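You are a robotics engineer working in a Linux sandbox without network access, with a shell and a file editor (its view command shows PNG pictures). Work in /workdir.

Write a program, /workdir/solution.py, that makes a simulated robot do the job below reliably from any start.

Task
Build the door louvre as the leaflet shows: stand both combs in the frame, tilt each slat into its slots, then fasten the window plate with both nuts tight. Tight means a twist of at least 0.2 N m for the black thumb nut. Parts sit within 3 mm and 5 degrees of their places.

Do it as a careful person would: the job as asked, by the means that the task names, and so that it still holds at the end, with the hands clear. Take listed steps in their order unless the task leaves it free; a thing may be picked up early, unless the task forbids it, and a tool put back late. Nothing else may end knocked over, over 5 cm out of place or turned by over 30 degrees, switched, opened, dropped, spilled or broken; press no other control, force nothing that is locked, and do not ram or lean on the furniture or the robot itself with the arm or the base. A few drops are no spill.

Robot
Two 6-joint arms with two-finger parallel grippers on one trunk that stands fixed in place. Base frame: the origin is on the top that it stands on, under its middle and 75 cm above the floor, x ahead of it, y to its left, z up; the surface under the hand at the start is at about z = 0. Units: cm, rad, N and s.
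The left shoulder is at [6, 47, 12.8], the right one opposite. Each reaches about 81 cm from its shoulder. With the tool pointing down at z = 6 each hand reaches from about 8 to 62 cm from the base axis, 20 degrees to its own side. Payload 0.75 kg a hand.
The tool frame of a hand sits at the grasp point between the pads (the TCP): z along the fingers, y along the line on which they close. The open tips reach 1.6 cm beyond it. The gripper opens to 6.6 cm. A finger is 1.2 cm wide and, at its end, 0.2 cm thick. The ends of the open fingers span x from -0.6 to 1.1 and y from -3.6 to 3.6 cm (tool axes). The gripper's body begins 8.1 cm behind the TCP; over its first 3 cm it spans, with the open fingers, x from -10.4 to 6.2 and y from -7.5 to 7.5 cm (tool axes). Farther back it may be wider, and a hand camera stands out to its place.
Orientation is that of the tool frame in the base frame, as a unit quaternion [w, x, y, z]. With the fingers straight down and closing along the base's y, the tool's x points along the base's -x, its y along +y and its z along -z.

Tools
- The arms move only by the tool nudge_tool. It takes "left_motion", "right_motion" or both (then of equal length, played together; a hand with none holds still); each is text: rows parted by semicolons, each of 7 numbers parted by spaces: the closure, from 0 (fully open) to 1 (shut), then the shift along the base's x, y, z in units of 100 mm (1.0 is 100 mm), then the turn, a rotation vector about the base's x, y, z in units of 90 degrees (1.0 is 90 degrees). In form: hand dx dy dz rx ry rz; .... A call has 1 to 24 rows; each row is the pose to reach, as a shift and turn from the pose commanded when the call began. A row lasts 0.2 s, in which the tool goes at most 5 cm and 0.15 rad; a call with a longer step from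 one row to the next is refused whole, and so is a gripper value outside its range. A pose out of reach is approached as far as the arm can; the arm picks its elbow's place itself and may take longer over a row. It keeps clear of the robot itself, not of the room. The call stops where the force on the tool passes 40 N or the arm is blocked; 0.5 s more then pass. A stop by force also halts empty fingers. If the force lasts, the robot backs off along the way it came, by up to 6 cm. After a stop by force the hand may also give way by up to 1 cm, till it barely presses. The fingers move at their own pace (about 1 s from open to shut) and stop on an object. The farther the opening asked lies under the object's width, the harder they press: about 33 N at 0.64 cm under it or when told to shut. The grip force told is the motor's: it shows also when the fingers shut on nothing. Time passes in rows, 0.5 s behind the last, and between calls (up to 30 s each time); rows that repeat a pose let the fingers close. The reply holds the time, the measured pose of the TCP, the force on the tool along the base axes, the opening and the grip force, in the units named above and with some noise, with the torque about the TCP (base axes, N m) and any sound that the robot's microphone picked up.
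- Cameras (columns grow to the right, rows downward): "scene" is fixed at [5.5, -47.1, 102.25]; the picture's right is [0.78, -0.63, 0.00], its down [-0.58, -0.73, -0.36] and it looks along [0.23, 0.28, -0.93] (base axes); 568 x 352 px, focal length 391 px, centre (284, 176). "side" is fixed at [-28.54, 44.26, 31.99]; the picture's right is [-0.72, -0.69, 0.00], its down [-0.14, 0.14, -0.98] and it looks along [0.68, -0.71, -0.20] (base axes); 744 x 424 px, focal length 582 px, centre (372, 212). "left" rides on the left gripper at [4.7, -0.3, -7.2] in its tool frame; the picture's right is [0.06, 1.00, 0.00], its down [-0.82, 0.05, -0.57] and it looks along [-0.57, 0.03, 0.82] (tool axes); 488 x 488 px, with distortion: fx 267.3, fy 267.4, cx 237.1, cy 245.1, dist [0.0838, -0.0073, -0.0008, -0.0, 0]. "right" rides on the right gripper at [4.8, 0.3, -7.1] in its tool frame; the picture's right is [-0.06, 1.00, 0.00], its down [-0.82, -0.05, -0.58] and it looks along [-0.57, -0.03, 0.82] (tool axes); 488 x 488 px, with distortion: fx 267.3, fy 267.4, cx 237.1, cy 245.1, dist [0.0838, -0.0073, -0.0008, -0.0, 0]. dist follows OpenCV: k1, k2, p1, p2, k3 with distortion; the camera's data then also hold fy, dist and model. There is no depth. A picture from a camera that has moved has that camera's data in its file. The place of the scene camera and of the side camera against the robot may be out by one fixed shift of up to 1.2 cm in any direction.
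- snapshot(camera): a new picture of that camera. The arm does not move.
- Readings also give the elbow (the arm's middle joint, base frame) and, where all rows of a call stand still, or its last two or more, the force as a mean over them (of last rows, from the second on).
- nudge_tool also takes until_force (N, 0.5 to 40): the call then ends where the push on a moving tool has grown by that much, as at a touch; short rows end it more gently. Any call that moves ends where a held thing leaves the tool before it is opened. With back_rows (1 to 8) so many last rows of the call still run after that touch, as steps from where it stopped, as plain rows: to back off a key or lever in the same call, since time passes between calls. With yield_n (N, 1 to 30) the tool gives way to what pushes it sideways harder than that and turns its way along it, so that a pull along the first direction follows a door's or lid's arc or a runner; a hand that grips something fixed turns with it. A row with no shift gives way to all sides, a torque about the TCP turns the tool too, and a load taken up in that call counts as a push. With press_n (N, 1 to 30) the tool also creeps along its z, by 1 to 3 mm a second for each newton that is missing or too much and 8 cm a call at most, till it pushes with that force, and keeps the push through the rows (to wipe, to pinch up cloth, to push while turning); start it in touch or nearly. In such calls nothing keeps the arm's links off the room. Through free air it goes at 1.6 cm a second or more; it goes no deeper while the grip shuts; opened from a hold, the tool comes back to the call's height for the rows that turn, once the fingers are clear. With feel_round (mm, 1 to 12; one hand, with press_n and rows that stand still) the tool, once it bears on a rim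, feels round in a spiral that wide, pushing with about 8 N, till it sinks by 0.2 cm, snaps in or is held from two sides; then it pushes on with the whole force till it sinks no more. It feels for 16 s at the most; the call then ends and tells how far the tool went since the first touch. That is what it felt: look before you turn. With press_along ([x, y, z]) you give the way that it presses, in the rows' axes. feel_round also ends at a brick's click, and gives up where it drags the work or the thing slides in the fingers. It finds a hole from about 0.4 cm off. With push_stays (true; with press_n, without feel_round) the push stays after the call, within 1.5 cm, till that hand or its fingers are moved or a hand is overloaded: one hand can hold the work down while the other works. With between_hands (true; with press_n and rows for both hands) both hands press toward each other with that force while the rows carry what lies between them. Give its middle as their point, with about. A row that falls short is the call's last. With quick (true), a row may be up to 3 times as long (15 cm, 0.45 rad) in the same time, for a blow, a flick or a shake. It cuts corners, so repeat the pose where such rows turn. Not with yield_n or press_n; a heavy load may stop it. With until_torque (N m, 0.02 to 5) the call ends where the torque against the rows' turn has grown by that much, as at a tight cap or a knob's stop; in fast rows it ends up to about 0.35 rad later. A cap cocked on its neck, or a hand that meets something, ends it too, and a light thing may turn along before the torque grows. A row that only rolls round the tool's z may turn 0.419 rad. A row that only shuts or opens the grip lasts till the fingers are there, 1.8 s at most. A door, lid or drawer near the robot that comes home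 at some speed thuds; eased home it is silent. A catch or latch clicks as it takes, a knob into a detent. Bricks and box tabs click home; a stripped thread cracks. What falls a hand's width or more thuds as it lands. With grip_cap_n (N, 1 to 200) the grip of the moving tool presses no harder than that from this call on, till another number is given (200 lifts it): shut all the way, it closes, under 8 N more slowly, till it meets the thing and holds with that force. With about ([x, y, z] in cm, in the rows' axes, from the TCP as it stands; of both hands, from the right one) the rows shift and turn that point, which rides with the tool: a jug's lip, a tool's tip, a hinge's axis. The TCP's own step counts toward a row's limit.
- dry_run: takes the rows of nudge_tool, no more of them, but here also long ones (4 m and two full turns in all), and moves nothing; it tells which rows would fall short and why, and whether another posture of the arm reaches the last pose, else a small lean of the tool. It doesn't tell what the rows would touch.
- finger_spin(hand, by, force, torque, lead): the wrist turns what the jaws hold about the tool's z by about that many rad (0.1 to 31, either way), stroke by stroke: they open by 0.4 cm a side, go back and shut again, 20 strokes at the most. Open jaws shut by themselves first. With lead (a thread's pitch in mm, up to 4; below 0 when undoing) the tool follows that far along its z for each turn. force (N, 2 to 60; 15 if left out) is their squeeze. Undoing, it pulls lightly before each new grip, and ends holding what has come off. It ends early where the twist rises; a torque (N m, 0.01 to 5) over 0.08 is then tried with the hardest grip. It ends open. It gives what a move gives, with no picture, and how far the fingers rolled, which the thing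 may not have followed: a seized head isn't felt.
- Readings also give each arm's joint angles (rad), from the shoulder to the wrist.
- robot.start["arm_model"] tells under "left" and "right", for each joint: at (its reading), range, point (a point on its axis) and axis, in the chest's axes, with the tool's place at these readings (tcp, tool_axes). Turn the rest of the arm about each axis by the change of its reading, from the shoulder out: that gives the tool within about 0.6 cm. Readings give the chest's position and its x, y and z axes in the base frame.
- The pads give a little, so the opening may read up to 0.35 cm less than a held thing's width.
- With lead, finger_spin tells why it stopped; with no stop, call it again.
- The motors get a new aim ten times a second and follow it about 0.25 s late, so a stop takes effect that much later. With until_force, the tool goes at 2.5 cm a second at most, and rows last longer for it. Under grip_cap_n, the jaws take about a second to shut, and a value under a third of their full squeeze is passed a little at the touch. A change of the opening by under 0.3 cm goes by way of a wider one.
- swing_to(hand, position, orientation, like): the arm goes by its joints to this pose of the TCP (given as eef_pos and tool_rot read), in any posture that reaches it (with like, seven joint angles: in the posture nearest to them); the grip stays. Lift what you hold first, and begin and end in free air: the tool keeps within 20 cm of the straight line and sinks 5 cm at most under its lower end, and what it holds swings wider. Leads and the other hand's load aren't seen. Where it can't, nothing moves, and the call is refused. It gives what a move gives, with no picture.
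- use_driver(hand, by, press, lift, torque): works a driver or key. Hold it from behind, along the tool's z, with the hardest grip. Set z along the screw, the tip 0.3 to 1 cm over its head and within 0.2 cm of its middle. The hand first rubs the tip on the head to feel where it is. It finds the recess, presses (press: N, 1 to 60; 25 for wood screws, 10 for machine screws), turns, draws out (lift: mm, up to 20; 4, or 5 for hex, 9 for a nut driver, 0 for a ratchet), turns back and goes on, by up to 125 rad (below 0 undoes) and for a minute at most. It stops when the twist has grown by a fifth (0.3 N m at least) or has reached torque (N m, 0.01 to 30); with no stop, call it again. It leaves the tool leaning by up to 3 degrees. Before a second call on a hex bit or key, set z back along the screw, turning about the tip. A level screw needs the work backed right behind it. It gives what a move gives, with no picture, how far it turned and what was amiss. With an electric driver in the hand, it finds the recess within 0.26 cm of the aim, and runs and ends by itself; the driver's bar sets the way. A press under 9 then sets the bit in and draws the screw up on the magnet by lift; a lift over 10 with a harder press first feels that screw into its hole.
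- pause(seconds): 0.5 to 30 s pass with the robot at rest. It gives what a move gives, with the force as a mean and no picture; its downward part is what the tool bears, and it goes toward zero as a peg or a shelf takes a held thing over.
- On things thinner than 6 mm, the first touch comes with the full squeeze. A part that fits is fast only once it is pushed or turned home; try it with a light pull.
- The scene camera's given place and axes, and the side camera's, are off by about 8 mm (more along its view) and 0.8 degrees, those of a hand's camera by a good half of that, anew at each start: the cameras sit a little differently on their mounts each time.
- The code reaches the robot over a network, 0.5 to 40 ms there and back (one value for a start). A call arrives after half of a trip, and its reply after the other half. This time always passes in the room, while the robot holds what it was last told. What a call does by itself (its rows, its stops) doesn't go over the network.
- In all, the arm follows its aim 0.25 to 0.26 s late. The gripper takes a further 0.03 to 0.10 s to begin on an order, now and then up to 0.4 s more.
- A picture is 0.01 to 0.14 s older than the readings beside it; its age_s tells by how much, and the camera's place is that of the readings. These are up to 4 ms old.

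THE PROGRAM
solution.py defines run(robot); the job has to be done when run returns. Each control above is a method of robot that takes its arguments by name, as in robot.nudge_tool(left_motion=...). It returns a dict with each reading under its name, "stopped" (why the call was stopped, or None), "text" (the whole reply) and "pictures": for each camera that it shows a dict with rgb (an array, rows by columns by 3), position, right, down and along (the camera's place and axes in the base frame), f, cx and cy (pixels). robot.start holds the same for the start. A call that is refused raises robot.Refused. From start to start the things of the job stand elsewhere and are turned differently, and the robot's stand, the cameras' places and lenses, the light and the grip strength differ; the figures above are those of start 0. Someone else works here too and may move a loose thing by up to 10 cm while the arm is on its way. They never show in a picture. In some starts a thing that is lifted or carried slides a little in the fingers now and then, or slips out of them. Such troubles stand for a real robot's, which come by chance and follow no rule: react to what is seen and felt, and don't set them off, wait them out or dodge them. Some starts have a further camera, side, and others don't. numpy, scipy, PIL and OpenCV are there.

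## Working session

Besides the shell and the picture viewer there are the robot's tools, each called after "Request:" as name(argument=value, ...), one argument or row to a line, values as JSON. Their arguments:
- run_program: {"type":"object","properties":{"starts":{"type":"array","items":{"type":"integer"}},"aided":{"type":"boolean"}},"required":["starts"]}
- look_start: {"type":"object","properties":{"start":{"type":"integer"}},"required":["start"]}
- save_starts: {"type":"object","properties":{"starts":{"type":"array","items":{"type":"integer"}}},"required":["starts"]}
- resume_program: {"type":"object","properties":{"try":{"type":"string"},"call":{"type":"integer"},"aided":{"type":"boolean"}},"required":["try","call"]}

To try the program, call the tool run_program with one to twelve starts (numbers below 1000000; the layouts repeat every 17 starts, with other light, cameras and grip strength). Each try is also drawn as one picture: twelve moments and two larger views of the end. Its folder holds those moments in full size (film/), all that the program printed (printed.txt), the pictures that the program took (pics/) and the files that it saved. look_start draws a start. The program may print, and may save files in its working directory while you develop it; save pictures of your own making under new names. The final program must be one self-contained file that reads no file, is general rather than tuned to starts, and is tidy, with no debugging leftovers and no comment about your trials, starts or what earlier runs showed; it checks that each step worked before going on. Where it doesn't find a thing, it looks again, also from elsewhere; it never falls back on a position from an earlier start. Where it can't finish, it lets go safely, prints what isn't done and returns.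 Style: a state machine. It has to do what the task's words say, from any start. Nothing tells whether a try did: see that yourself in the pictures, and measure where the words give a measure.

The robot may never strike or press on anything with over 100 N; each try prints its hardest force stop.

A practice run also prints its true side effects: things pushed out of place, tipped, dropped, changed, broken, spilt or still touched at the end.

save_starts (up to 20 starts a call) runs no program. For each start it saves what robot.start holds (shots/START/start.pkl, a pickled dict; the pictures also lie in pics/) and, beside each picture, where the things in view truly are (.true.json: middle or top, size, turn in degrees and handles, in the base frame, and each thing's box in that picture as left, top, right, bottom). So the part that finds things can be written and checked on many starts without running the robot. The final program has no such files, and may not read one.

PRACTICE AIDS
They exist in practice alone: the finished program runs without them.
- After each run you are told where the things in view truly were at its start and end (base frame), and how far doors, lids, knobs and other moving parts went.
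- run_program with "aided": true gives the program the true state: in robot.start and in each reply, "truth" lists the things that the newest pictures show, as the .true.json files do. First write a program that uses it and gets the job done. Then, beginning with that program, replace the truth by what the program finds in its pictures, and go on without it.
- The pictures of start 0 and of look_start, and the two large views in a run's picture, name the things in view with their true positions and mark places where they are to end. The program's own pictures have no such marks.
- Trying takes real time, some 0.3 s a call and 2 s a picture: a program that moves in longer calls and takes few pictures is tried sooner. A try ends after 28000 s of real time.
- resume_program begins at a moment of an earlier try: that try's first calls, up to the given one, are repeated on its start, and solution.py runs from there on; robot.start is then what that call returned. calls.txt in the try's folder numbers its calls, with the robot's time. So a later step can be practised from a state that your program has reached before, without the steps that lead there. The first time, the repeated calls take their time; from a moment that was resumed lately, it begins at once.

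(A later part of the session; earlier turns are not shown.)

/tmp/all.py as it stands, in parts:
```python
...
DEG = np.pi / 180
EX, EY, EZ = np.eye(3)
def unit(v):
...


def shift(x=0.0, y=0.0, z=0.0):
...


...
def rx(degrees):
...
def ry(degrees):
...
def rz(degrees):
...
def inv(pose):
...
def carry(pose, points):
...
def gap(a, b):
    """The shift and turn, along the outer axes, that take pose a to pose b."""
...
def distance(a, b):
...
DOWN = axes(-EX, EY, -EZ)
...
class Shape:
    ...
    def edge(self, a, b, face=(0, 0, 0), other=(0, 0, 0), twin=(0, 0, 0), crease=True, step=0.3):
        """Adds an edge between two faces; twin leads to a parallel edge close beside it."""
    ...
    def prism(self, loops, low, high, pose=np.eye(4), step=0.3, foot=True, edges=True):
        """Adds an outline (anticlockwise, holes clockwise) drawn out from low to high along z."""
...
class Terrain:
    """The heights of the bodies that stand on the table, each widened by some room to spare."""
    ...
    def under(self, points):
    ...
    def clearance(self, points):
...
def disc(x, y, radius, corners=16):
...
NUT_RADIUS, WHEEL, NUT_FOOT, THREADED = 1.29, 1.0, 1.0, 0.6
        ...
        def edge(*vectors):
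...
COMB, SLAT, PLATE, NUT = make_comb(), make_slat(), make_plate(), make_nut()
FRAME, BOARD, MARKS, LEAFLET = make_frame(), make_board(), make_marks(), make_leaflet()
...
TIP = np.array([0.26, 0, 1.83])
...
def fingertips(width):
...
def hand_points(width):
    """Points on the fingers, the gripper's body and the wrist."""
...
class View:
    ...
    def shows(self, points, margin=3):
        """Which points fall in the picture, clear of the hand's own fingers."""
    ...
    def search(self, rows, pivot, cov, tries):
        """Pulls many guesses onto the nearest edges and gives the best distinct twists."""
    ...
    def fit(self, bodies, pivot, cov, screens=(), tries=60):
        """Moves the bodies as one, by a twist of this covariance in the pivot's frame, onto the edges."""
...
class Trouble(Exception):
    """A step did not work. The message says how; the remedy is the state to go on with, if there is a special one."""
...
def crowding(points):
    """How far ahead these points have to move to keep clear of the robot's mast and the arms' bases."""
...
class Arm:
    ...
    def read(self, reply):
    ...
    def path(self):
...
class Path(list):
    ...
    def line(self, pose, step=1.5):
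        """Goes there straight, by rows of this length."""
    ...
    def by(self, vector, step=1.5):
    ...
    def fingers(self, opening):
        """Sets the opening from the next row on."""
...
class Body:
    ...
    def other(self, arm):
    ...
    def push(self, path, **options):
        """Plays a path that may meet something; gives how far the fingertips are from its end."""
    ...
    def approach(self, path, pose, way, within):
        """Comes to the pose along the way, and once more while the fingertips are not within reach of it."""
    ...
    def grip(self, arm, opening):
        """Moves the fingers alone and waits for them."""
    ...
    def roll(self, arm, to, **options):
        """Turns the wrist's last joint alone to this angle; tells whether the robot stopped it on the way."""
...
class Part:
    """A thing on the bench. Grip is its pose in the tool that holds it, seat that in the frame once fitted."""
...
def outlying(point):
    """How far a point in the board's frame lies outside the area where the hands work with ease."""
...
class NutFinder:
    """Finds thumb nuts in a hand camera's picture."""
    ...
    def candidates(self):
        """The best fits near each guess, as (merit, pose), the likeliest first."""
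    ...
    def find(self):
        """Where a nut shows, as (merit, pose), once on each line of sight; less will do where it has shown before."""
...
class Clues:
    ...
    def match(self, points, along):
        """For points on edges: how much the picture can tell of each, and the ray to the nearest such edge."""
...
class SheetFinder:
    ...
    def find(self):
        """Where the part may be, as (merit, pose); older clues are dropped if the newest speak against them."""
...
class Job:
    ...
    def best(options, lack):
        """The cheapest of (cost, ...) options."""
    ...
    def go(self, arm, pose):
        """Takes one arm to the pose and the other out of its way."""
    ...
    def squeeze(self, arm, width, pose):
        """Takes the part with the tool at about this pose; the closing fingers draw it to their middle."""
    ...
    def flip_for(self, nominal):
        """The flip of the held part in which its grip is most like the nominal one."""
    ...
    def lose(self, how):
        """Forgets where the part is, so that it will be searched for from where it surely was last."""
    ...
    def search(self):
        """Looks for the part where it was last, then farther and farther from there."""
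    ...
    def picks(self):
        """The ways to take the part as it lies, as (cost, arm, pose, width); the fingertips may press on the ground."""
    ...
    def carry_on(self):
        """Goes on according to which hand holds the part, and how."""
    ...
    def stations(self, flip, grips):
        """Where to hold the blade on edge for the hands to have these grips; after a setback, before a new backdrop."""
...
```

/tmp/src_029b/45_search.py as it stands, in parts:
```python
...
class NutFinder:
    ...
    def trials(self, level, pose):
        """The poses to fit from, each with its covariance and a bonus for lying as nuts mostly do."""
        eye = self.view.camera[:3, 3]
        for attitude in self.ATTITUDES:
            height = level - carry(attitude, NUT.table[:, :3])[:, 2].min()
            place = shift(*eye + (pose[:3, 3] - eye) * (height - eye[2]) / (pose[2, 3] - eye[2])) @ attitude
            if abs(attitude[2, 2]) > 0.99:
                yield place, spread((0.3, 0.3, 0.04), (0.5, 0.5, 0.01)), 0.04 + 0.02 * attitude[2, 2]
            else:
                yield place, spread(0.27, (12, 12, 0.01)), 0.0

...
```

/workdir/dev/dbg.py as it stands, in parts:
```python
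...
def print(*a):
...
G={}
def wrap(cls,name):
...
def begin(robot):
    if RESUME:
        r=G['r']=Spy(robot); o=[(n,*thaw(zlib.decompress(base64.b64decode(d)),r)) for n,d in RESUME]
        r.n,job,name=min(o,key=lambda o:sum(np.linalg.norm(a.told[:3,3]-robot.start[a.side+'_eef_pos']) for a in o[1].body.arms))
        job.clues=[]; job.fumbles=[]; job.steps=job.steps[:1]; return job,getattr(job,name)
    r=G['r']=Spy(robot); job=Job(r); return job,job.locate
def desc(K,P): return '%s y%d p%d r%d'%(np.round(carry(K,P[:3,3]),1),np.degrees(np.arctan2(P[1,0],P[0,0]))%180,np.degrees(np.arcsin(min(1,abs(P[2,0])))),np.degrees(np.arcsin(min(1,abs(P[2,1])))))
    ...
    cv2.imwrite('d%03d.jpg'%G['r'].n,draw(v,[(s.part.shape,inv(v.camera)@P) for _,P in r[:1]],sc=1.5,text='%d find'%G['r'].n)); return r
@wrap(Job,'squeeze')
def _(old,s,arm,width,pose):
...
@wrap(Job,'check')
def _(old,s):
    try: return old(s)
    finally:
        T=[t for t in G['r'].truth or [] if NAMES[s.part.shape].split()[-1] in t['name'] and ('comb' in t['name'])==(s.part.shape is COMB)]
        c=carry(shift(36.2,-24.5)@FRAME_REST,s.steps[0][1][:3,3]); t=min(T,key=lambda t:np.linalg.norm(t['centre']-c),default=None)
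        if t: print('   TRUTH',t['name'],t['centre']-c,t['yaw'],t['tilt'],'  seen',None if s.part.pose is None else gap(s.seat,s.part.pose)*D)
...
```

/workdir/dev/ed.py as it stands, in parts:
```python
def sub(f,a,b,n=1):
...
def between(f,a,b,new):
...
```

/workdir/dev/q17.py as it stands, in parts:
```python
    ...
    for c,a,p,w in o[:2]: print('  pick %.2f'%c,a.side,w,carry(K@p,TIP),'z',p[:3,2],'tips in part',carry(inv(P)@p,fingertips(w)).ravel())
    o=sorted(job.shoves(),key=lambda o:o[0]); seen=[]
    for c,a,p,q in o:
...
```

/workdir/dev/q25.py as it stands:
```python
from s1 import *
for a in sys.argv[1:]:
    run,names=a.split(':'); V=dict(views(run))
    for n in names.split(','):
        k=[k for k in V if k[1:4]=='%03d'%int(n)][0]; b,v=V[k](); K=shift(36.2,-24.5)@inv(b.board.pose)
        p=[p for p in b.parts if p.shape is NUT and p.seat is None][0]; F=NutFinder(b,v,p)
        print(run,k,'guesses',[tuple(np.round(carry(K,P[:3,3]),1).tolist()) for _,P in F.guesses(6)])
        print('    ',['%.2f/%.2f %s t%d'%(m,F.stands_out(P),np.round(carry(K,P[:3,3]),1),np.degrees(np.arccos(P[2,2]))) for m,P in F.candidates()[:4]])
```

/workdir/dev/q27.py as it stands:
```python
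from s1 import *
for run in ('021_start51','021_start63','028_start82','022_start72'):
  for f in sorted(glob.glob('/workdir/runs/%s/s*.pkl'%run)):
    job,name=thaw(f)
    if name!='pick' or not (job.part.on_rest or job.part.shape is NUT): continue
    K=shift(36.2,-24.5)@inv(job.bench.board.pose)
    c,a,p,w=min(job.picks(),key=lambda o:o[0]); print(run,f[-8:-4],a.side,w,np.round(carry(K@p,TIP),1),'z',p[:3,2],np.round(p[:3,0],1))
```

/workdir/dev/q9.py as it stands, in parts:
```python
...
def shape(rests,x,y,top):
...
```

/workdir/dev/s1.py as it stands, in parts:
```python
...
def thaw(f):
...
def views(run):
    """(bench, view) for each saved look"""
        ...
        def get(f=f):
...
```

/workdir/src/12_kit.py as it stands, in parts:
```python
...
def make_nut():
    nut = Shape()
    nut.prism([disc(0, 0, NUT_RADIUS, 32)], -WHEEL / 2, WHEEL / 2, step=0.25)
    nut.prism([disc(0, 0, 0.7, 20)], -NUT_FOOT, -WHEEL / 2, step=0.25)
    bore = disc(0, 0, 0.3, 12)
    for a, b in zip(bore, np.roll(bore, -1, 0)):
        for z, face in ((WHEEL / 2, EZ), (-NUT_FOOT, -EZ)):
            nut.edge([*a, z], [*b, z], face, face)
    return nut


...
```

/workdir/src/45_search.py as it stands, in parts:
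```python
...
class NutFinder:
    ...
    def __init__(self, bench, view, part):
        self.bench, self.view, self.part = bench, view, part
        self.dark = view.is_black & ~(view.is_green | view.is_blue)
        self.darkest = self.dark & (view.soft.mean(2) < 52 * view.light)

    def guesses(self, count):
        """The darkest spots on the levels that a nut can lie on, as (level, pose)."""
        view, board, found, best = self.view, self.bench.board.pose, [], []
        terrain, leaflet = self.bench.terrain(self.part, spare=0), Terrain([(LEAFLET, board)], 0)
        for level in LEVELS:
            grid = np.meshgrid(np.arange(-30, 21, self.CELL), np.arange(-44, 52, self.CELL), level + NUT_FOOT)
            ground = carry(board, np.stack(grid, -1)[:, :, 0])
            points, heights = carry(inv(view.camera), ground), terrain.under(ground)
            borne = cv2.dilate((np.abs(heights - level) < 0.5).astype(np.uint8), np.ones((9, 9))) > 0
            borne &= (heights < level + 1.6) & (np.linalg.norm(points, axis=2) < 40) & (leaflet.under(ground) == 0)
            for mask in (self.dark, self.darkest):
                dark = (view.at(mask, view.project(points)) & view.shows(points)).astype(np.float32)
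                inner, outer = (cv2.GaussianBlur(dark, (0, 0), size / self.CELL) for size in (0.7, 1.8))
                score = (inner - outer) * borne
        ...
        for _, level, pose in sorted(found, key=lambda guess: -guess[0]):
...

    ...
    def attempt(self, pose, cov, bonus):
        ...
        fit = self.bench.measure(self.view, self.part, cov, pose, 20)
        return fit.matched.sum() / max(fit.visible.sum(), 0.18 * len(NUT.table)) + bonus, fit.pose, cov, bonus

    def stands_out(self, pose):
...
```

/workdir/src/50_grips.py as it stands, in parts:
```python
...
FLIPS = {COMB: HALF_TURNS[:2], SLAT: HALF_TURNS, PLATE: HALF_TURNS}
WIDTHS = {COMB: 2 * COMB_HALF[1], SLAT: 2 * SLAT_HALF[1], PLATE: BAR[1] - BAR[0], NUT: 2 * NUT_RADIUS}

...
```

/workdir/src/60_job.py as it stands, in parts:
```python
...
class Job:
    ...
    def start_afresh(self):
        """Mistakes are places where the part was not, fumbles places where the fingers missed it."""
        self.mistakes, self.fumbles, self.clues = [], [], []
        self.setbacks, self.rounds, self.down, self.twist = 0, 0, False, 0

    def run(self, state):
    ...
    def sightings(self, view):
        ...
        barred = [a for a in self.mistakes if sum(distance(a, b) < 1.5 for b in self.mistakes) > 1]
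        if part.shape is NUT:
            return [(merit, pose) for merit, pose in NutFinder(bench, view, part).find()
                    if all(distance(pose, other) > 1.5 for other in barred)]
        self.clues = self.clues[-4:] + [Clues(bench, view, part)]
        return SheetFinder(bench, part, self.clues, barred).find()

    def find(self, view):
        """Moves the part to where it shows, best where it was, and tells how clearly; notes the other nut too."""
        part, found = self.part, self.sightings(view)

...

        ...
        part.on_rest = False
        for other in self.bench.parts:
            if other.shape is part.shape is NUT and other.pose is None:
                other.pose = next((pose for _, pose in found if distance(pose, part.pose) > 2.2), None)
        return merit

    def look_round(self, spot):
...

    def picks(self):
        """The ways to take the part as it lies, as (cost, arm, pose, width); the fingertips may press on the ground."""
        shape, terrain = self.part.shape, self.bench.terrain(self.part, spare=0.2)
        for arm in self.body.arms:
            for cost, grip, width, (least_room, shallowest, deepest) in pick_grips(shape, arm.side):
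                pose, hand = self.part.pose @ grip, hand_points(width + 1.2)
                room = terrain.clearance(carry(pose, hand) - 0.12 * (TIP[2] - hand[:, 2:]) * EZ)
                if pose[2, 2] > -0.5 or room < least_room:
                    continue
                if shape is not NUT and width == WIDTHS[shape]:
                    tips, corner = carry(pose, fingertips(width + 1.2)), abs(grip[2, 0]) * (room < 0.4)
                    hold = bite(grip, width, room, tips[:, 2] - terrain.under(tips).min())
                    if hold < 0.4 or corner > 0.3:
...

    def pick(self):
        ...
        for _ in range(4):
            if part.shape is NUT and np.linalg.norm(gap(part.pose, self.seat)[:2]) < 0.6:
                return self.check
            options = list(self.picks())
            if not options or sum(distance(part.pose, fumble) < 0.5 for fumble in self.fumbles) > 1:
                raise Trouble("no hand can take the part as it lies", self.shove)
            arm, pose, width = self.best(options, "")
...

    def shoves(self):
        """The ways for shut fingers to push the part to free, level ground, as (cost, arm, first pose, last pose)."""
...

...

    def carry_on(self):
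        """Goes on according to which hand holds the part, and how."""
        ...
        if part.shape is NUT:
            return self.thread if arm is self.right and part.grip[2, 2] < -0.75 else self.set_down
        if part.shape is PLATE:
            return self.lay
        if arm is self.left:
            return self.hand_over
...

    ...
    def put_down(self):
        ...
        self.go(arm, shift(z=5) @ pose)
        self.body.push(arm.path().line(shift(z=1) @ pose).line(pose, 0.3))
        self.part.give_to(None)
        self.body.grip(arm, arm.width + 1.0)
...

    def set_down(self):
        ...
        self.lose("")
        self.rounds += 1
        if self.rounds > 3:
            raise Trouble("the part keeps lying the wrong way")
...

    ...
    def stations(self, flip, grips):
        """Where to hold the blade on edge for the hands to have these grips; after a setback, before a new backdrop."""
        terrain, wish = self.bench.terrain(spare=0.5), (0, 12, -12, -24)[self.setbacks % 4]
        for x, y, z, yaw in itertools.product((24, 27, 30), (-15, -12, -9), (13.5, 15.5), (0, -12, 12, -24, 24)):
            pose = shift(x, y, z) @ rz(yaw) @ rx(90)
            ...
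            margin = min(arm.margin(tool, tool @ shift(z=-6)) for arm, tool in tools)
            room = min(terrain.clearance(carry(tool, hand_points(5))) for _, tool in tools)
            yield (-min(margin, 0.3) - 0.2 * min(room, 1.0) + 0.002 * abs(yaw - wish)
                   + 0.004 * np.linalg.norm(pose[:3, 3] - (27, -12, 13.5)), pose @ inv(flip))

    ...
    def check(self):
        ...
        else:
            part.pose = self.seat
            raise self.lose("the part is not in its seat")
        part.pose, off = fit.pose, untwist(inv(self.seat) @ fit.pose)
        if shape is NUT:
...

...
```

View /workdir/v/a.png

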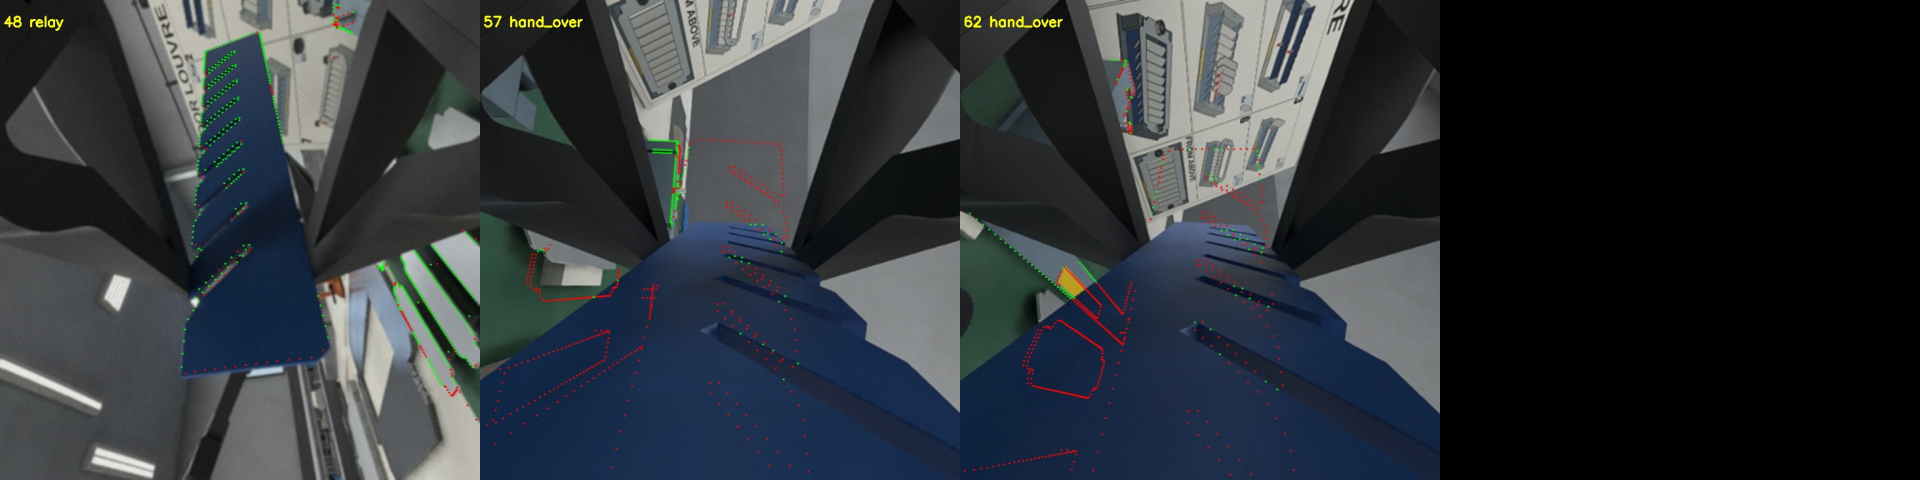

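```bash
cd /workdir/dev; cat > /tmp/e.py <<'E'
from ed import *
# nut finder: sunk poses
sub(S,'''        self.darkest = self.dark & (view.soft.mean(2) < 52 * view.light)
''','''        self.darkest = self.dark & (view.soft.mean(2) < 52 * view.light)
        self.terrain = bench.terrain(part, spare=0)
''')
sub(S,'''        view, board, found, best = self.view, self.bench.board.pose, [], []
        terrain, leaflet = self.bench.terrain(self.part, spare=0), Terrain([(LEAFLET, board)], 0)
''','''        view, board, found, best = self.view, self.bench.board.pose, [], []
        leaflet = Terrain([(LEAFLET, board)], 0)
''')
sub(S,"carry(inv(view.camera), ground), terrain.under(ground)","carry(inv(view.camera), ground), self.terrain.under(ground)")
sub(S,'''        return fit.matched.sum() / max(fit.visible.sum(), 0.18 * len(NUT.table)) + bonus, fit.pose, cov, bonus
''','''        points = carry(fit.pose, NUT.table[:, :3])
        sunk = max(self.terrain.under(points).min() - points[:, 2].min() - 0.2, 0)
        share = fit.matched.sum() / max(fit.visible.sum(), 0.18 * len(points))
        return share + bonus - 0.7 * sunk, fit.pose, cov, bonus
''')
# grips
sub(G,'''WIDTHS = {''','''FACE_SPOTS = {COMB: [(x, -1.1, 0) for x in (0, -6, 6)], SLAT: [(x, 0, 0) for x in (0, -3.5, 3.5)],
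              PLATE: [(0, -5.1, 0), (0, 5.1, 0), (-11.3, 1.5, 0), (11.3, 1.5, 0)], NUT: np.zeros((0, 3))}
WIDTHS = {''')
# job
sub(J,'''        """Mistakes are places where the part was not, fumbles places where the fingers missed it."""
        self.mistakes, self.fumbles, self.clues = [], [], []
        self.setbacks, self.rounds, self.down, self.twist = 0, 0, False, 0
''','''        """Mistakes are places where the part was not, fumbles places where the fingertips missed it."""
        self.mistakes, self.fumbles, self.clues = [], [], []
        self.setbacks, self.rounds, self.twist = 0, 0, 0
        self.down = self.doubted = False
''')
sub(J,'''        """Moves the part to where it shows, best where it was, and tells how clearly; notes the other nut too."""''',
'''        """Moves the part to where it shows, best where it was, and tells how clearly."""''')
sub(J,'''        for other in self.bench.parts:
            if other.shape is part.shape is NUT and other.pose is None:
                other.pose = next((pose for _, pose in found if distance(pose, part.pose) > 2.2), None)
        return merit
''','''        self.note_nuts(view)
        return merit

    def note_nuts(self, view):
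        """Notes where the other loose nuts lie, so that the fingers keep off them."""
        nuts = [nut for nut in self.bench.parts if nut.shape is NUT and nut.seat is None and nut is not self.part]
        for _, pose in NutFinder(self.bench, view, Part(NUT)).find() if nuts else ():
            nut = min(nuts, key=lambda nut: 6 if nut.pose is None else distance(nut.pose, pose))
            nut.pose = pose
''')
sub(J,'''    def picks(self):
        """The ways to take the part as it lies, as (cost, arm, pose, width); the fingertips may press on the ground."""
''','''    def picks(self, place):
        """The ways to take the part at a place, as (cost, arm, pose, width); the fingertips may press on the ground."""
''')
sub(J,'''                pose, hand = self.part.pose @ grip, hand_points(width + 1.2)
                room = terrain.clearance(carry(pose, hand) - 0.12 * (TIP[2] - hand[:, 2:]) * EZ)
                if pose[2, 2] > -0.5 or room < least_room:
                    continue
                if shape is not NUT and width == WIDTHS[shape]:
                    tips, corner = carry(pose, fingertips(width + 1.2)), abs(grip[2, 0]) * (room < 0.4)
''','''                pose, hand = place @ grip, hand_points(width + 1.2)
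                room = terrain.clearance(carry(pose, hand) - 0.12 * (TIP[2] - hand[:, 2:]) * EZ)
                if pose[2, 2] > -0.5 or room < least_room:
                    continue
                tips = carry(pose, fingertips(width + 1.2))
                cost += 2 * any(cdist(tips, fumble).min() < 1.2 for fumble in self.fumbles)
                if shape is not NUT and width == WIDTHS[shape]:
                    corner = abs(grip[2, 0]) * (room < 0.4)
''')
sub(J,'''            if part.shape is NUT and np.linalg.norm(gap(part.pose, self.seat)[:2]) < 0.6:
                return self.check
            options = list(self.picks())
            if not options or sum(distance(part.pose, fumble) < 0.5 for fumble in self.fumbles) > 1:
''','''            on_stud = part.shape is NUT and np.linalg.norm(gap(part.pose, self.seat)[:2]) < 0.6
            if on_stud and (self.down or not self.doubted):
                return self.check
            options = list(self.picks(part.pose))
            if not options or len(self.fumbles) > 1:
''')
sub(J,'''        if part.shape is NUT:
            self.body.approach(path, pose, pose[:3, 2], 0.15)
        else:
            self.body.push(path.line(pose, 1.0))
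        self.fumbles.append(part.pose)
        self.squeeze(arm, width, pose)
        self.fumbles.pop()
''','''        self.fumbles.append(carry(pose, fingertips(width + 1.2)))
        if part.shape is NUT:
            self.body.approach(path, pose, pose[:3, 2], 0.15)
        elif self.body.push(path.line(pose, 1.0)) @ pose[:3, 2] < -1.0:
            raise Trouble("something is in the fingers' way")
        self.squeeze(arm, width, pose)
        self.fumbles, self.doubted = [], self.doubted and on_stud
''')
between(J,"    def shoves(self):","    def carry_on(self):",'''    def slides(self):
        """Where the part may slide, as (cost, step, place): best over no barrier, to free and level ground."""
        part, bench = self.part, self.bench
        bare, roomy = (bench.terrain(part, spare=spare) for spare in (0, 1.0))
        points, middle = carry(part.pose, part.shape.table[:, :3]), part.pose[:3, 3]
        core, own = middle + (points - middle) * (0.85, 0.85, 1), np.arctan2(*part.pose[1::-1, 0]) / DEG
        floor, flat = np.maximum(core[:, 2], bare.under(core)), rz(own) @ rx(180 * (part.pose[2, 2] < 0))
        for heading, length in itertools.product(own + np.arange(0, 360, 15), (3, 5, 7)):
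            step = length * rz(heading)[:3, 0]
            barrier = np.maximum(bare.under(core + np.linspace(0, step, 12)[:, None]).max(0) - floor, 0)
            ground, near = bare.under(points + step), roomy.under(points + step)
            cost = 10 * barrier.mean() + 2 * (near - ground).mean() + ground.std() + 0.03 * length
            place = shift(*middle + step) @ flat
            place = shift(z=-bare.clearance(carry(place, part.shape.table[:, :3]))) @ place
            yield cost + 0.3 * outlying(carry(inv(bench.board.pose), middle + step)), step, place

    def tracks(self, step, terrain):
        """The lines on which fingertips slide the part by a step, pushing its rim or pressing on its face."""
        part, way, middle = self.part, unit(step), self.part.pose[:3, 3]
        points, side = carry(part.pose, part.shape.table[:, :3]), np.cross(EZ, unit(step))
        ahead, in_line = (points - middle) @ way, np.abs((points - middle) @ side) < 0.5
        rear = ahead[in_line].min()
        top = points[in_line & (ahead < rear + 0.5), 2].max()
        track = middle + rear * way + np.linspace(-1.3 * way, step, 12)
        track[:, 2] = max(top - 0.6, terrain.under(track).max() - 0.3)
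        if track[0, 2] < top - 0.3:
            yield 0.3 * abs(way @ part.pose[:3, 1]), track
        for spot in carry(part.pose, FACE_SPOTS[part.shape]) if abs(part.pose[2, 2]) > 0.85 else ():
            awry = abs((spot - middle) @ side) + max((middle - spot) @ way, 0)
            yield 0.3 + 0.1 * awry, spot - 0.25 * EZ + np.linspace(0, step, 12)

    def shoves(self):
        """The ways to slide the part, best to where it can be taken, as (cost, arm, first pose, last pose)."""
        hand, terrain = hand_points(0), self.bench.terrain(self.part, spare=0.2)
        for cost, step, place in sorted(self.slides(), key=lambda slide: slide[0])[:30]:
            cost += 1.5 * (not any(self.picks(place)))
            for (extra, track), yaw, lean in itertools.product(self.tracks(step, terrain), (0, -60, 60), (0, -25)):
                poses = [shift(*point) @ rz(yaw) @ ry(lean) @ DOWN @ shift(*-TIP) for point in track]
                clouds = np.array([carry(pose, hand) for pose in poses])
                if terrain.clearance(clouds).min() < -0.6 or crowding(clouds).any():
                    continue
                for arm in self.body.arms:
                    margin = min(arm.margin(poses[0], poses[-1]), 0.3)
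                    if margin > 0.05:
                        yield cost + extra - margin + abs(yaw) / 600 - lean / 100, arm, poses[0], poses[-1]

    def shove(self):
        """Slides a part that cannot be taken as it lies to a better place, with shut fingers."""
        options, self.fumbles = list(self.shoves()), []
        self.mistakes.append(self.part.pose)
        if options:
            arm, first, last = self.best(options, "")
            self.go(arm, shift(z=5) @ first)
            self.body.grip(arm, 0)
            if self.body.push(arm.path().line(shift(z=1) @ first, 1.0).line(first, 0.4))[2] < 1.0:
                self.body.push(arm.path().line(last, 0.5), until_force=20)
            self.lost_at = self.part.pose[:3, 3] + gap(first, arm.pose)[:3]
            self.body.push(arm.path().by(5 * EZ))
        self.lose("")
        return self.search

''')
sub(J,'''            return self.thread if arm is self.right and part.grip[2, 2] < -0.75 else self.set_down
        if part.shape is PLATE:
            return self.lay
''','''            upright = part.grip[2, 2] < -0.75 and not self.doubted
            return self.thread if arm is self.right and upright else self.set_down
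        if arm.width < 1 and abs(part.grip[1, 2]) < 0.7:
            part.grip = part.grip @ rx(90)
            return self.set_down
        if part.shape is PLATE:
            return self.lay
''')
sub(J,"        self.body.push(arm.path().line(shift(z=1) @ pose).line(pose, 0.3))\n","        self.body.push(arm.path().line(shift(z=1) @ pose).line(pose, 0.3), until_force=20)\n")
sub(J,'''        self.rounds += 1
''','''        self.rounds, self.doubted = self.rounds + 1, False
''')
sub(J,'''            yield (-min(margin, 0.3) - 0.2 * min(room, 1.0) + 0.002 * abs(yaw - wish)
''','''            room -= max(crowding(carry(tool @ shift(z=-8.5), hand)) for _, tool in tools) / 5
            yield (-min(margin, 0.3) - 0.2 * min(room, 1.0) + 0.002 * abs(yaw - wish)
''') if 0 else None
sub(J,'''            part.pose = self.seat
            raise self.lose("the part is not in its seat")
''','''            part.pose, self.doubted = self.seat, shape is NUT
            raise self.lose("the part is not in its seat")
''')
E
PYTHONPATH=. python3 /tmp/e.py; cat ed.py; cat > q28.py <<'E'
from s1 import *
for run,ns in (('021_start51',None),('029_start88',(44,))):
  for f in sorted(glob.glob('/workdir/runs/%s/s*.pkl'%run))[:60]:
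    job,name=thaw(f)
    if name not in('relay','hand_over') or (ns and int(f[-7:-4]) not in ns): continue
    p=job.part; b=job.blade
    if name=='relay': flip=job.flip_for(DOWN); grips=[(p.holder,inv(p.grip@flip)),(job.left,b.held),(job.right,b.pinched)]
    else: flip=job.flip_for(b.held); grips=[(p.holder,inv(p.grip@flip)),(job.right,b.pinched)]
    c,P=min(job.stations(flip,grips),key=lambda o:o[0]); P=P@flip
    print(run,f[-8:-4],name,'%.2f'%c,P[:3,3],P[:2,0],[[float('%.1f'%crowding(carry(P@g@shift(z=-k),hand_points(5)))) for k in (0,8.5)] for _,g in grips])
E
python3 q28.py
```

```text
def sub(f,a,b,n=1):
    f='/workdir/'+f; s=open(f).read(); assert s.count(a)>=1,(f,a); assert n==0 or s.count(a)==n,(f,a,s.count(a)); open(f,'w').write(s.replace(a,b))
def between(f,a,b,new):
    f='/workdir/'+f; s=open(f).read(); i=s.index(a); j=s.index(b,i) if b else len(s); open(f,'w').write(s[:i]+new+s[j:])
H,SH,K,V,A,B,S,G,J=['src/'+n+'.py' for n in '00_head 10_shapes 12_kit 20_vision 30_arm 40_bench 45_search 50_grips 60_job'.split()]
021_start51 s018 relay -0.50 [ 27.  -12.   13.5] [1. 0.] [[-0.0, -0.0], [-0.0, -0.0], [-0.0, -0.0]]
021_start51 s025 hand_over -0.50 [ 27.  -12.   13.5] [1. 0.] [[-0.0, -0.0], [-0.0, -0.0]]
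021_start51 s061 relay -0.50 [ 27.  -12.   13.5] [1. 0.] [[-0.0, -0.0], [-0.0, -0.0], [-0.0, -0.0]]
021_start51 s068 hand_over -0.50 [ 27.  -12.   13.5] [1. 0.] [[-0.0, -0.0], [-0.0, -0.0]]
021_start51 s093 relay -0.49 [ 27.  -12.   15.5] [1. 0.] [[-0.0, -0.0], [-0.0, -0.0], [-0.0, -0.0]]
021_start51 s100 hand_over -0.50 [ 27.  -12.   13.5] [1. 0.] [[-0.0, -0.0], [-0.0, -0.0]]
021_start51 s122 relay -0.49 [ 27.  -12.   15.5] [ 1. -0.] [[-0.0, -0.0], [-0.0, -0.0], [-0.0, -0.0]]
021_start51 s129 hand_over -0.50 [ 27.  -12.   13.5] [ 1. -0.] [[-0.0, -0.0], [-0.0, -0.0]]
021_start51 s151 hand_over -0.50 [ 27.  -12.   13.5] [1. 0.] [[-0.0, -0.0], [-0.0, -0.0]]
021_start51 s176 hand_over -0.50 [ 27.  -12.   13.5] [1. 0.] [[-0.0, -0.0], [-0.0, -0.0]]
021_start51 s199 hand_over -0.50 [ 27.  -12.   13.5] [1. 0.] [[-0.0, -0.0], [-0.0, -0.0]]
021_start51 s221 hand_over -0.50 [ 27.  -12.   13.5] [1. 0.] [[-0.0, -0.0], [-0.0, -0.0]]
021_start51 s244 hand_over -0.50 [ 27.  -12.   13.5] [1. 0.] [[-0.0, -0.0], [-0.0, -0.0]]
029_start88 s044 relay -0.49 [ 30.  -12.   15.5] [ 0.98 -0.21] [[-0.0, 1.6], [-0.0, -0.0], [-0.0, -0.0]]
```

```bash
cd /workdir/dev; cat > /tmp/e.py <<'E'
from ed import *
sub(J,'''        terrain, wish = self.bench.terrain(spare=0.5), (0, 12, -12, -24)[self.setbacks % 4]
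''','''        terrain, hand, wish = self.bench.terrain(spare=0.5), hand_points(5), (0, 12, -12, -24)[self.setbacks % 4]
''')
sub(J,'''            room = min(terrain.clearance(carry(tool, hand_points(5))) for _, tool in tools)
            yield (-min(margin, 0.3) - 0.2 * min(room, 1.0) + 0.002 * abs(yaw - wish)
''','''            room = min(terrain.clearance(carry(tool, hand)) for _, tool in tools)
            crowded = max(crowding(carry(tool @ shift(z=-8.5), hand)) for _, tool in tools)
            yield (-min(margin, 0.3) - 0.2 * min(room, 1.0) + 0.1 * crowded + 0.002 * abs(yaw - wish)
''')
E
PYTHONPATH=. python3 /tmp/e.py; sed -i 's/job.picks()/job.picks(job.part.pose)/' q17.py q27.py; sed -i 's/def _(old,s):\n    if G.pop/X/' inj.py; python3 - <<'E'
s=open('inj.py').read()
s=s.replace("""def _(old,s):
    if G.pop('force',0): print('INJECT shove'); return []
    return old(s)""","""def _(old,s,place):
    if G.pop('force',0): print('INJECT shove'); return []
    return old(s,place)""")
open('inj.py','w').write(s)
s=open('q17.py').read()
s=s.replace("o=sorted(job.shoves(),key=lambda o:o[0]); seen=[]","t=time.time(); o=sorted(job.shoves(),key=lambda o:o[0]); seen=[]; print('  %d shoves %.0fs'%(len(o),time.time()-t))")
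open('q17.py','w').write(s)
s=open('dbg.py').read()
s=s.replace("job.clues=[]; job.fumbles=[];","job.clues=[]; job.fumbles=[]; job.doubted=False;")
s=s.replace("""@wrap(Job,'squeeze')""","""@wrap(Job,'note_nuts')
def _(old,s,v):
    N=[p for p in s.bench.parts if p.shape is NUT]; a=[p.pose for p in N]; q=G.get('quiet'); G['quiet']=1; old(s,v); G['quiet']=q; K=shift(36.2,-24.5)@inv(s.bench.board.pose)
    for p,o in zip(N,a):
        if p.pose is not o and not p.holder: print('           noted  ',desc(K,p.pose),'TRUE',[t['centre'] for t in G['r'].truth or [] if 'nut' in t['name']])
@wrap(Job,'squeeze')""")
open('dbg.py','w').write(s)
E
python3 build.py; nproc; (python3 q17.py 029_start86/s030 029_start86/s052 029_start86/s084 & python3 q17.py 029_start92/s201 029_start92/s210 029_start88/s196 029_start88/s205 > /tmp/o1 & python3 q25.py 029_start88:592,594,596,598,601 > /tmp/o2; wait; cat /tmp/o1 /tmp/o2) | cut -c1-170
```

```text
2325 lines
2
029_start86/s030 [ 20.95 -24.17   1.09] n [-0.37  0.    0.93] 0 0.1s
  347 shoves 2s
  shove 0.75 right [ 19.93 -24.15   0.43] [ 17.05 -23.31   0.43]
  shove 0.76 right [ 19.93 -24.15   0.43] [ 16.93 -24.09   0.43]
029_start86/s052 [ 18.98 -25.13   0.15] n [-0. -0.  1.] 0 0.1s
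  275 shoves 2s
  shove 0.78 right [ 17.65 -19.17  -0.1 ] [ 16.77 -16.31  -0.1 ]
  shove 0.84 right [ 17.88 -25.17  -0.1 ] [ 17.  -22.3  -0.1]
029_start86/s084 [ 19.01 -37.97   0.15] n [-0. -0.  1.] 0 0.1s
  15 shoves 2s
  shove 0.84 right [ 17.85 -31.98  -0.1 ] [ 17.05 -29.09  -0.1 ]
  shove 1.06 right [ 17.85 -31.98  -0.1 ] [ 16.52 -27.16  -0.1 ]
029_start92/s201 [ 28.69 -23.21   2.12] n [-0.39  0.03  0.92] 0 0.2s
  394 shoves 4s
  shove 0.22 right [ 28.29 -29.85   1.81] [ 28.79 -21.56   1.81]
  shove 0.51 right [ 28.29 -29.85   1.81] [ 28.79 -21.56   1.81]
029_start92/s210 [ 28.5  -23.08   1.3 ] n [-0. -0. -1.] 0 0.1s
  333 shoves 3s
  shove 0.29 right [ 28.45 -29.73   0.88] [ 28.52 -21.43   0.88]
  shove 0.59 right [ 28.5  -23.08   1.05] [ 28.56 -16.08   1.05]
029_start88/s196 [ 33.51 -24.84   2.09] n [0.4  0.01 0.92] 0 0.1s
  399 shoves 3s
  shove 0.90 right [ 33.52 -18.19   1.68] [ 33.51 -24.49   1.68]
  shove 0.95 right [ 35.2  -31.24   1.23] [ 33.59 -25.15   1.23]
029_start88/s205 [ 33.26 -30.8    2.18] n [ 0.14 -0.11  0.98] 0 0.1s
  570 shoves 3s
  shove -0.13 right [ 35.04 -24.42   2.1 ] [ 33.88 -28.56   2.1 ]
  shove 0.09 right [ 33.26 -30.8    1.93] [ 31.73 -33.38   1.93]
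029_start88 v592r guesses [(15.6, -13.7, 1.0), (30.0, -13.7, 3.7), (31.6, -13.5, 2.2), (36.0, -12.5, 2.2), (49.0, -20.7, 7.1), (40.2, -12.5, 7.1)]
     ['0.80/0.97 [ 15.6 -13.7   0.5] t179', '0.72/0.89 [ 15.4 -13.7   1.1] t16', '0.45/0.88 [ 46.3 -11.3   2.7] t122', '0.39/0.53 [ 35.3 -12.7   2.2] t52']
029_start88 v594r guesses [(15.6, -13.7, 1.0)]
     ['0.63/0.97 [ 15.5 -13.6   0.5] t179', '0.51/0.90 [ 15.4 -13.6   1. ] t22']
029_start88 v596r guesses [(15.6, -13.7, 1.0), (28.2, 4.3, 2.2)]
     ['0.66/0.98 [ 15.5 -13.7   0.5] t179', '0.59/0.91 [ 15.7 -13.7   1. ] t25', '0.03/0.24 [28.2  4.1  2.7] t35', '-0.04/0.24 [28.   4.   2.6] t141']
029_start88 v598r guesses [(15.6, -13.7, 1.0)]
     ['0.63/0.98 [ 15.6 -13.7   0.5] t179', '0.58/0.89 [ 15.7 -13.6   1. ] t24']
029_start88 v601r guesses [(15.6, -13.7, 1.0), (29.4, -13.5, 3.7), (31.6, -13.5, 2.2), (36.0, -12.9, 2.2)]
     ['0.57/0.86 [ 15.6 -13.5   1. ] t21', '0.55/0.84 [ 15.5 -13.5   1. ] t22', '0.38/0.72 [ 29.  -13.5   3.8] t6', '0.37/0.73 [ 29.  -13.5   3.8] t6']
```

```bash
cd /workdir/dev; sed -n 1,62p ../src/10_shapes.py; cat lib.py; cat > q29.py <<'E'
from s1 import *
import re,ast
cases=[]
for log in sorted(glob.glob('/workdir/runs/02[2-9]*/log.txt')):
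    n=None
    for l in open(log):
        m=re.match(r'\s*(\d+)\s+look',l)
        if m: n=int(m.group(1))
        m=re.search(r'find .*TRUE black thumb nut (\[.*\]) y\S+ t(\d+)',l)
        if m:
            mine=re.search(r"\['[\d.]+ \[(.*?)\]",l); c=np.array(ast.literal_eval(m.group(1)))
            if np.linalg.norm(np.array(mine.group(1).split(),float)-c)<1.5: cases.append((log.split('/')[3],n,c,int(m.group(2))))
odd=[c for c in cases if c[3]>8]; up=[c for c in cases if c[3]<=8][::3]
C=(odd+up)[int(sys.argv[1])::2]
for run,n,c,t in C:
    V=dict(views(run)); k=[k for k in V if k[1:4]=='%03d'%n][0]; b,v=V[k](); K=shift(36.2,-24.5)@inv(b.board.pose)
    P=[p for p in b.parts if p.shape is NUT and p.seat is None]; p=min(P,key=lambda p:5 if p.pose is None else np.linalg.norm(carry(K,p.pose[:3,3])-c))
    F=NutFinder(b,v,p).candidates(); near=[(m,Q) for m,Q in F if np.linalg.norm(carry(K,Q[:3,3])-c)<1.5]; far=[m for m,Q in F if np.linalg.norm(carry(K,Q[:3,3])-c)>=1.5 and m<2]
    m,Q=near[0] if near else (0,shift())
    print(run,n,t,'%.2f %d %.2f'%(m,np.degrees(np.arccos(np.clip(Q[2,2],-1,1))),np.linalg.norm(carry(K@Q,(0,0,-.25))-c)),'%.2f'%max(far+[0]),flush=True)
E
time (python3 q29.py 0 > /tmp/n0 & python3 q29.py 1 > /tmp/n1; wait); cat /tmp/n0 /tmp/n1 | sort > /tmp/nA; wc -l /tmp/nA; awk '$3>8' /tmp/nA | column -c 200
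```

```text
# ---------------------------------------------------------------------------------------------
# The shapes of the kit
# ---------------------------------------------------------------------------------------------

class Shape:
    """A rigid body as points along its edges, and as prisms that hide what lies behind them."""

    CELL = 0.04

    def __init__(self, blue=False):
        self.blue = blue
        self.table = np.zeros((0, 16))
        self.prisms = []

    def edge(self, a, b, face=(0, 0, 0), other=(0, 0, 0), twin=(0, 0, 0), crease=True, step=0.3):
        """Adds an edge between two faces; twin leads to a parallel edge close beside it."""
        a, b = np.asarray(a, float), np.asarray(b, float)
        count = max(1, int(np.linalg.norm(b - a) / step))
        points = a + (np.arange(count)[:, None] + 0.5) / count * (b - a)
        rest = np.r_[unit(b - a), face, other, twin, float(crease)]
        self.table = np.vstack([self.table, np.c_[points, np.tile(rest, (count, 1))]])

    def prism(self, loops, low, high, pose=np.eye(4), step=0.3, foot=True, edges=True):
        """Adds an outline (anticlockwise, holes clockwise) drawn out from low to high along z."""
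        loops = [np.asarray(loop, float) for loop in loops]
        rot, thin = pose[:3, :3], high - low < 0.45
        for loop in loops if edges else []:
            along = unit(np.roll(loop, -1, 0) - loop)
            sides = np.c_[along[:, 1], -along[:, 0], 0 * along[:, 0]] @ rot.T
            for i, (a, b) in enumerate(zip(loop, np.roll(loop, -1, 0))):
                for z, sign in ((high, 1), (low, -1))[:2 if foot else 1]:
                    up = rot[:, 2] * sign
                    self.edge(carry(pose, [*a, z]), carry(pose, [*b, z]), up, sides[i],
                              up * (low - high) * thin, step=step)
                bend = along[i - 1, 0] * along[i, 1] - along[i - 1, 1] * along[i, 0]
                if not thin and bend > 0.1:
                    self.edge(carry(pose, [*a, low]), carry(pose, [*a, high]), sides[i - 1],
                              sides[i], crease=bend > 0.7, step=step)
        least, most = np.r_[loops[0].min(0), low], np.r_[loops[0].max(0), high]
        mask = np.zeros(((most - least)[1::-1] / self.CELL + 2).astype(int), np.uint8)
        cv2.fillPoly(mask, [np.round((loop - least[:2]) / self.CELL).astype(np.int32)
                            for loop in loops], 1)
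        mask = cv2.erode(mask, np.ones((3, 3), np.uint8), borderValue=0)
        self.prisms.append((inv(pose), least + [0, 0, 0.02], most - [0, 0, 0.02], mask > 0))

    def hides(self, eye, points):
        """Which of the points cannot be seen from the eye, all in the shape's frame."""
        hidden = np.zeros(len(points), bool)
        for into, least, most, mask in self.prisms:
            origin = carry(into, eye)
            ray = carry(into, points) - origin + 1e-9
            a, b = (least - origin) / ray, (most - origin) / ray
            enter = np.maximum(np.minimum(a, b).max(1), 0)
            leave = np.minimum(np.maximum(a, b).min(1), 0.994)
            hit = np.flatnonzero((enter < leave) & ~hidden)
            part = enter[hit, None] + (leave - enter)[hit, None] * np.linspace(0.05, 0.95, 6)
            cell = (origin[:2] + part[..., None] * ray[hit, None, :2] - least[:2]) / self.CELL
            cell = np.clip(np.round(cell).astype(int), 0, np.array(mask.shape[::-1]) - 1)
            hidden[hit] = mask[cell[..., 1], cell[..., 0]].any(1)
        return hidden

import glob,pickle,time,sys,os
open('/tmp/all.py','w').write(''.join(open(_f).read() for _f in sorted(glob.glob(os.environ.get('SRC','/workdir/src')+'/*.py')))); exec(compile(open('/tmp/all.py').read(),'/tmp/all.py','exec'))
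np.set_printoptions(linewidth=200,suppress=True,precision=2)
from mont import mont
def load(f):
    d=pickle.load(open(f,'rb')); return View(d['pictures'][d['cam']])
def draw(v,bodies,screens=(),sc=2,flip=True,text=None,im=None):
    if im is None:
        im=cv2.resize(np.clip(v.rgb[:,:,::-1],0,255).astype(np.uint8),None,fx=sc,fy=sc,interpolation=cv2.INTER_CUBIC)
        cs,_=cv2.findContours(cv2.resize(v.blocked,None,fx=sc,fy=sc,interpolation=cv2.INTER_NEAREST),cv2.RETR_LIST,cv2.CHAIN_APPROX_NONE)
        cv2.drawContours(im,cs,-1,(200,0,200),1)
    rows=v.outline(bodies,screens) if bodies else []
    if len(rows):
        px,n,_=v.linearise(rows,np.eye(4)); off=v.edge_offsets(px,n,2)
        for p,o,r in zip(px,off,rows):
            c=(0,255,0) if abs(o)<.5+r[6] else (0,0,255)
            cv2.circle(im,tuple(np.round(((p+.5)*sc-.5)*8).astype(int)),8,c,-1,cv2.LINE_AA,3)
    if flip: im=np.ascontiguousarray(im[::-1,::-1])
    if text: cv2.putText(im,text,(5,18),0,.55,(0,255,255),1)
    return im
48 /tmp/nA
real	2m51.340s
user	5m20.261s
sys	0m1.320s
bash: column: command not found
```

```bash
cd /workdir/dev; cp -r ../src /tmp/src_030a; cat > /tmp/e.py <<'E'
from ed import *
sub(K,'''    nut.prism([disc(0, 0, 0.7, 20)], -NUT_FOOT, -WHEEL / 2, step=0.25)
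    bore = disc(0, 0, 0.3, 12)
''','''    boss, bore = disc(0, 0, 0.72, 12), disc(0, 0, 0.3, 12)
    nut.prism([boss], -NUT_FOOT, -WHEEL / 2, edges=False)
    for a, b in zip(boss, np.roll(boss, -1, 0)):
        nut.edge([*a, -NUT_FOOT], [*b, -NUT_FOOT], -EZ, unit([*a + b, 0]))
''')
sub(S,"0.18 * len(points)","0.26 * len(points)")
E
PYTHONPATH=. python3 /tmp/e.py; python3 -c "
from lib import *
print(len(NUT.table))"; SRC=/tmp/src_030a python3 -c "
from lib import *
print(len(NUT.table))"; sed -n '/def outline/,/return/p' ../src/20_vision.py; time (python3 q29.py 0 > /tmp/n0 & python3 q29.py 1 > /tmp/n1; wait); cat /tmp/n0 /tmp/n1 | sort > /tmp/nB; paste /tmp/nA <(cut -d' ' -f4- /tmp/nB) | sed 's/_start/_/'
```

```text
228
296
    def outline(self, bodies, screens=()):
        """The bodies' visible edges: points, directions, deviations in pixels and body numbers."""
        rows = []
        for number, (shape, pose) in enumerate(bodies):
            points = carry(pose, shape.table[:, :3])
            table = shape.table[self.shows(points)]
            points = carry(pose, table[:, :3])
            along, face, other, twin = (table[:, i:i + 3] @ pose[:3, :3].T for i in (3, 6, 9, 12))
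            sight = unit(points)
            front, beside = (sight * face).sum(1) < 1e-6, (sight * other).sum(1) < 0
            keep = (front != beside) | (front & (table[:, 15] > 0))
            keep &= np.abs((sight * along).sum(1)) < 0.97
            normal = unit(np.cross(sight, along))
            width = np.abs((twin * normal).sum(1)) * self.focal[0] / points[:, 2] * beside
            keep &= front | (width > 2.5) | ~twin.any(1)
            sigma = 0.5 + np.where(width < 3.5, 0.6 * width, 0.5)
            rows.append(np.c_[points, along, sigma, np.full(len(sigma), number),
                              np.full(len(sigma), shape.blue)][keep])
        rows = np.vstack(rows)
        return rows[~self.hidden(rows[:, :3], list(bodies) + list(screens))]
028_79 500 0 0.99 6 0.19 0.45	0.91 6 0.19 0.46
028_79 574 0 0.86 0 0.07 0.33	0.86 0 0.07 0.27
028_79 648 48 0.74 49 1.34 0.31	0.58 58 1.49 0.47
028_79 650 48 0.48 19 0.54 0.41	0.41 19 0.54 0.46
028_81 507 27 0.90 27 0.15 0.75	0.90 27 0.15 0.74
028_81 509 27 0.94 29 0.26 0.44	0.84 29 0.26 0.54
028_81 511 27 0.93 27 0.34 0.61	0.84 27 0.34 0.66
028_81 513 27 0.91 28 0.07 0.27	0.82 28 0.07 0.24
028_81 515 27 0.86 32 0.13 0.38	0.80 32 0.13 0.38
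028_81 529 0 0.93 0 0.06 0.39	0.88 0 0.06 0.33
028_81 590 90 0.79 90 0.15 0.37	0.80 90 0.15 0.36
028_81 602 90 0.77 90 0.06 0.63	0.79 90 0.03 0.62
028_81 616 90 0.81 91 0.24 0.34	0.89 91 0.22 0.41
028_81 662 90 0.80 91 0.20 0.62	0.82 91 0.18 0.24
028_81 666 90 0.81 89 0.08 0.54	0.48 130 0.41 0.60
028_81 702 90 0.84 89 0.04 0.59	0.39 12 0.65 0.61
028_82 448 0 0.97 4 0.13 0.35	0.93 4 0.15 0.40
028_83 412 0 1.02 0 0.06 0.97	0.97 0 0.06 0.97
028_83 434 0 0.89 0 0.09 0.17	0.89 0 0.09 0.16
028_83 510 0 0.92 0 0.07 0.65	0.92 0 0.07 0.43
028_85 522 0 0.94 0 0.11 0.30	0.94 0 0.11 0.29
028_85 560 0 0.77 0 0.22 0.27	0.77 0 0.22 0.25
029_78 509 0 1.01 0 0.07 0.36	0.94 0 0.07 0.40
029_78 591 0 0.88 10 0.28 0.24	0.79 0 0.07 0.25
029_78 607 0 1.00 0 0.10 0.35	0.90 0 0.10 0.34
029_78 613 0 0.96 0 0.08 0.35	0.96 0 0.08 0.21
029_87 685 0 0.82 0 0.07 0.44	0.82 0 0.07 0.38
029_87 709 0 0.84 0 0.06 0.26	0.82 3 0.12 0.35
029_88 582 0 0.87 0 0.07 0.21	0.87 0 0.07 0.17
029_88 592 180 0.80 179 0.09 0.45	0.78 179 0.10 0.36
029_88 594 180 0.63 179 0.09 0.00	0.60 179 0.08 0.00
029_88 596 180 0.66 179 0.12 0.03	0.73 179 0.13 0.06
029_88 598 180 0.63 179 0.10 0.00	0.64 179 0.10 0.00
029_88 601 180 0.57 21 0.21 0.38	0.74 179 0.09 0.40
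029_88 628 141 0.85 59 0.39 0.51	0.80 123 0.74 0.51
029_88 632 141 0.75 15 0.49 0.26	0.67 15 0.49 0.04
029_88 638 141 0.74 16 0.57 0.47	0.70 0 0.77 0.06
029_88 654 141 0.74 28 0.88 0.45	0.72 27 0.93 0.43
029_88 700 141 0.88 55 0.55 0.57	0.80 55 0.55 0.59
029_88 704 141 0.76 16 0.41 0.07	0.66 16 0.41 0.14
029_89 559 0 0.88 10 0.12 0.56	0.83 0 0.06 0.56
029_89 623 0 0.88 0 0.07 0.35	0.89 0 0.10 0.00
029_90 481 0 0.93 0 0.09 0.16	0.93 0 0.09 0.12
029_90 557 0 0.94 10 0.16 0.07	0.84 10 0.16 0.01
029_90 577 0 0.93 0 0.08 0.40	0.93 0 0.08 0.26
029_91 527 0 0.96 0 0.07 0.25	0.96 0 0.07 0.38
029_91 533 0 0.90 1 0.22 0.00	0.80 1 0.23 0.00
029_91 556 0 0.90 0 0.06 0.27	0.90 0 0.06 0.32
real	2m37.986s
user	4m56.461s
sys	0m1.242s
```

```bash
cd /workdir/dev; cp /tmp/src_030a/12_kit.py /tmp/src_030a/45_search.py ../src/; cat > /tmp/e.py <<'E'
from ed import *
sub(S,"0.04 + 0.02 * attitude[2, 2]","0.06 if attitude[2, 2] > 0 else 0.15")
sub(S,'''each with its covariance and a bonus for lying as nuts mostly do."""''','''each with its covariance and a bonus: nuts mostly lie flat, and a boss hardly shows."""''')
E
PYTHONPATH=. python3 /tmp/e.py; (python3 q29.py 0 > /tmp/n0 & python3 q29.py 1 > /tmp/n1; wait); cat /tmp/n0 /tmp/n1 | sort > /tmp/nB; paste /tmp/nA <(cut -d' ' -f4- /tmp/nB) | sed 's/_start/_/' | awk '$4!=$8 || $5!=$9 || $11-$7>.03'; awk 'length>120' ../src/*.py
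```

```text
028_85 522 0 0.94 0 0.11 0.30	0.94 0 0.11 0.34
029_78 607 0 1.00 0 0.10 0.35	1.00 0 0.10 0.41
029_78 613 0 0.96 0 0.08 0.35	0.96 0 0.08 0.39
029_88 592 180 0.80 179 0.09 0.45	0.93 179 0.09 0.45
029_88 594 180 0.63 179 0.09 0.00	0.76 179 0.09 0.00
029_88 596 180 0.66 179 0.12 0.03	0.79 179 0.12 0.03
029_88 598 180 0.63 179 0.10 0.00	0.76 179 0.10 0.00
029_88 601 180 0.57 21 0.21 0.38	0.77 179 0.07 0.38
        """The poses to fit from, each with its covariance and a bonus: nuts mostly lie flat, and a boss hardly shows."""
```

```bash
cd /workdir/dev; cat > /tmp/e.py <<'E'
from ed import *
sub(S,'''"""The poses to fit from, each with its covariance and a bonus: nuts mostly lie flat, and a boss hardly shows."""''','''"""The poses to fit from, with covariance and bonus: nuts mostly lie flat, and an upturned boss hardly shows."""''')
E
PYTHONPATH=. python3 /tmp/e.py; awk 'length>120' ../src/*.py; python3 build.py dbg.py 029_start86:52 029_start88:588 029_start87:372 029_start92:521
```

```text
2463 lines
```

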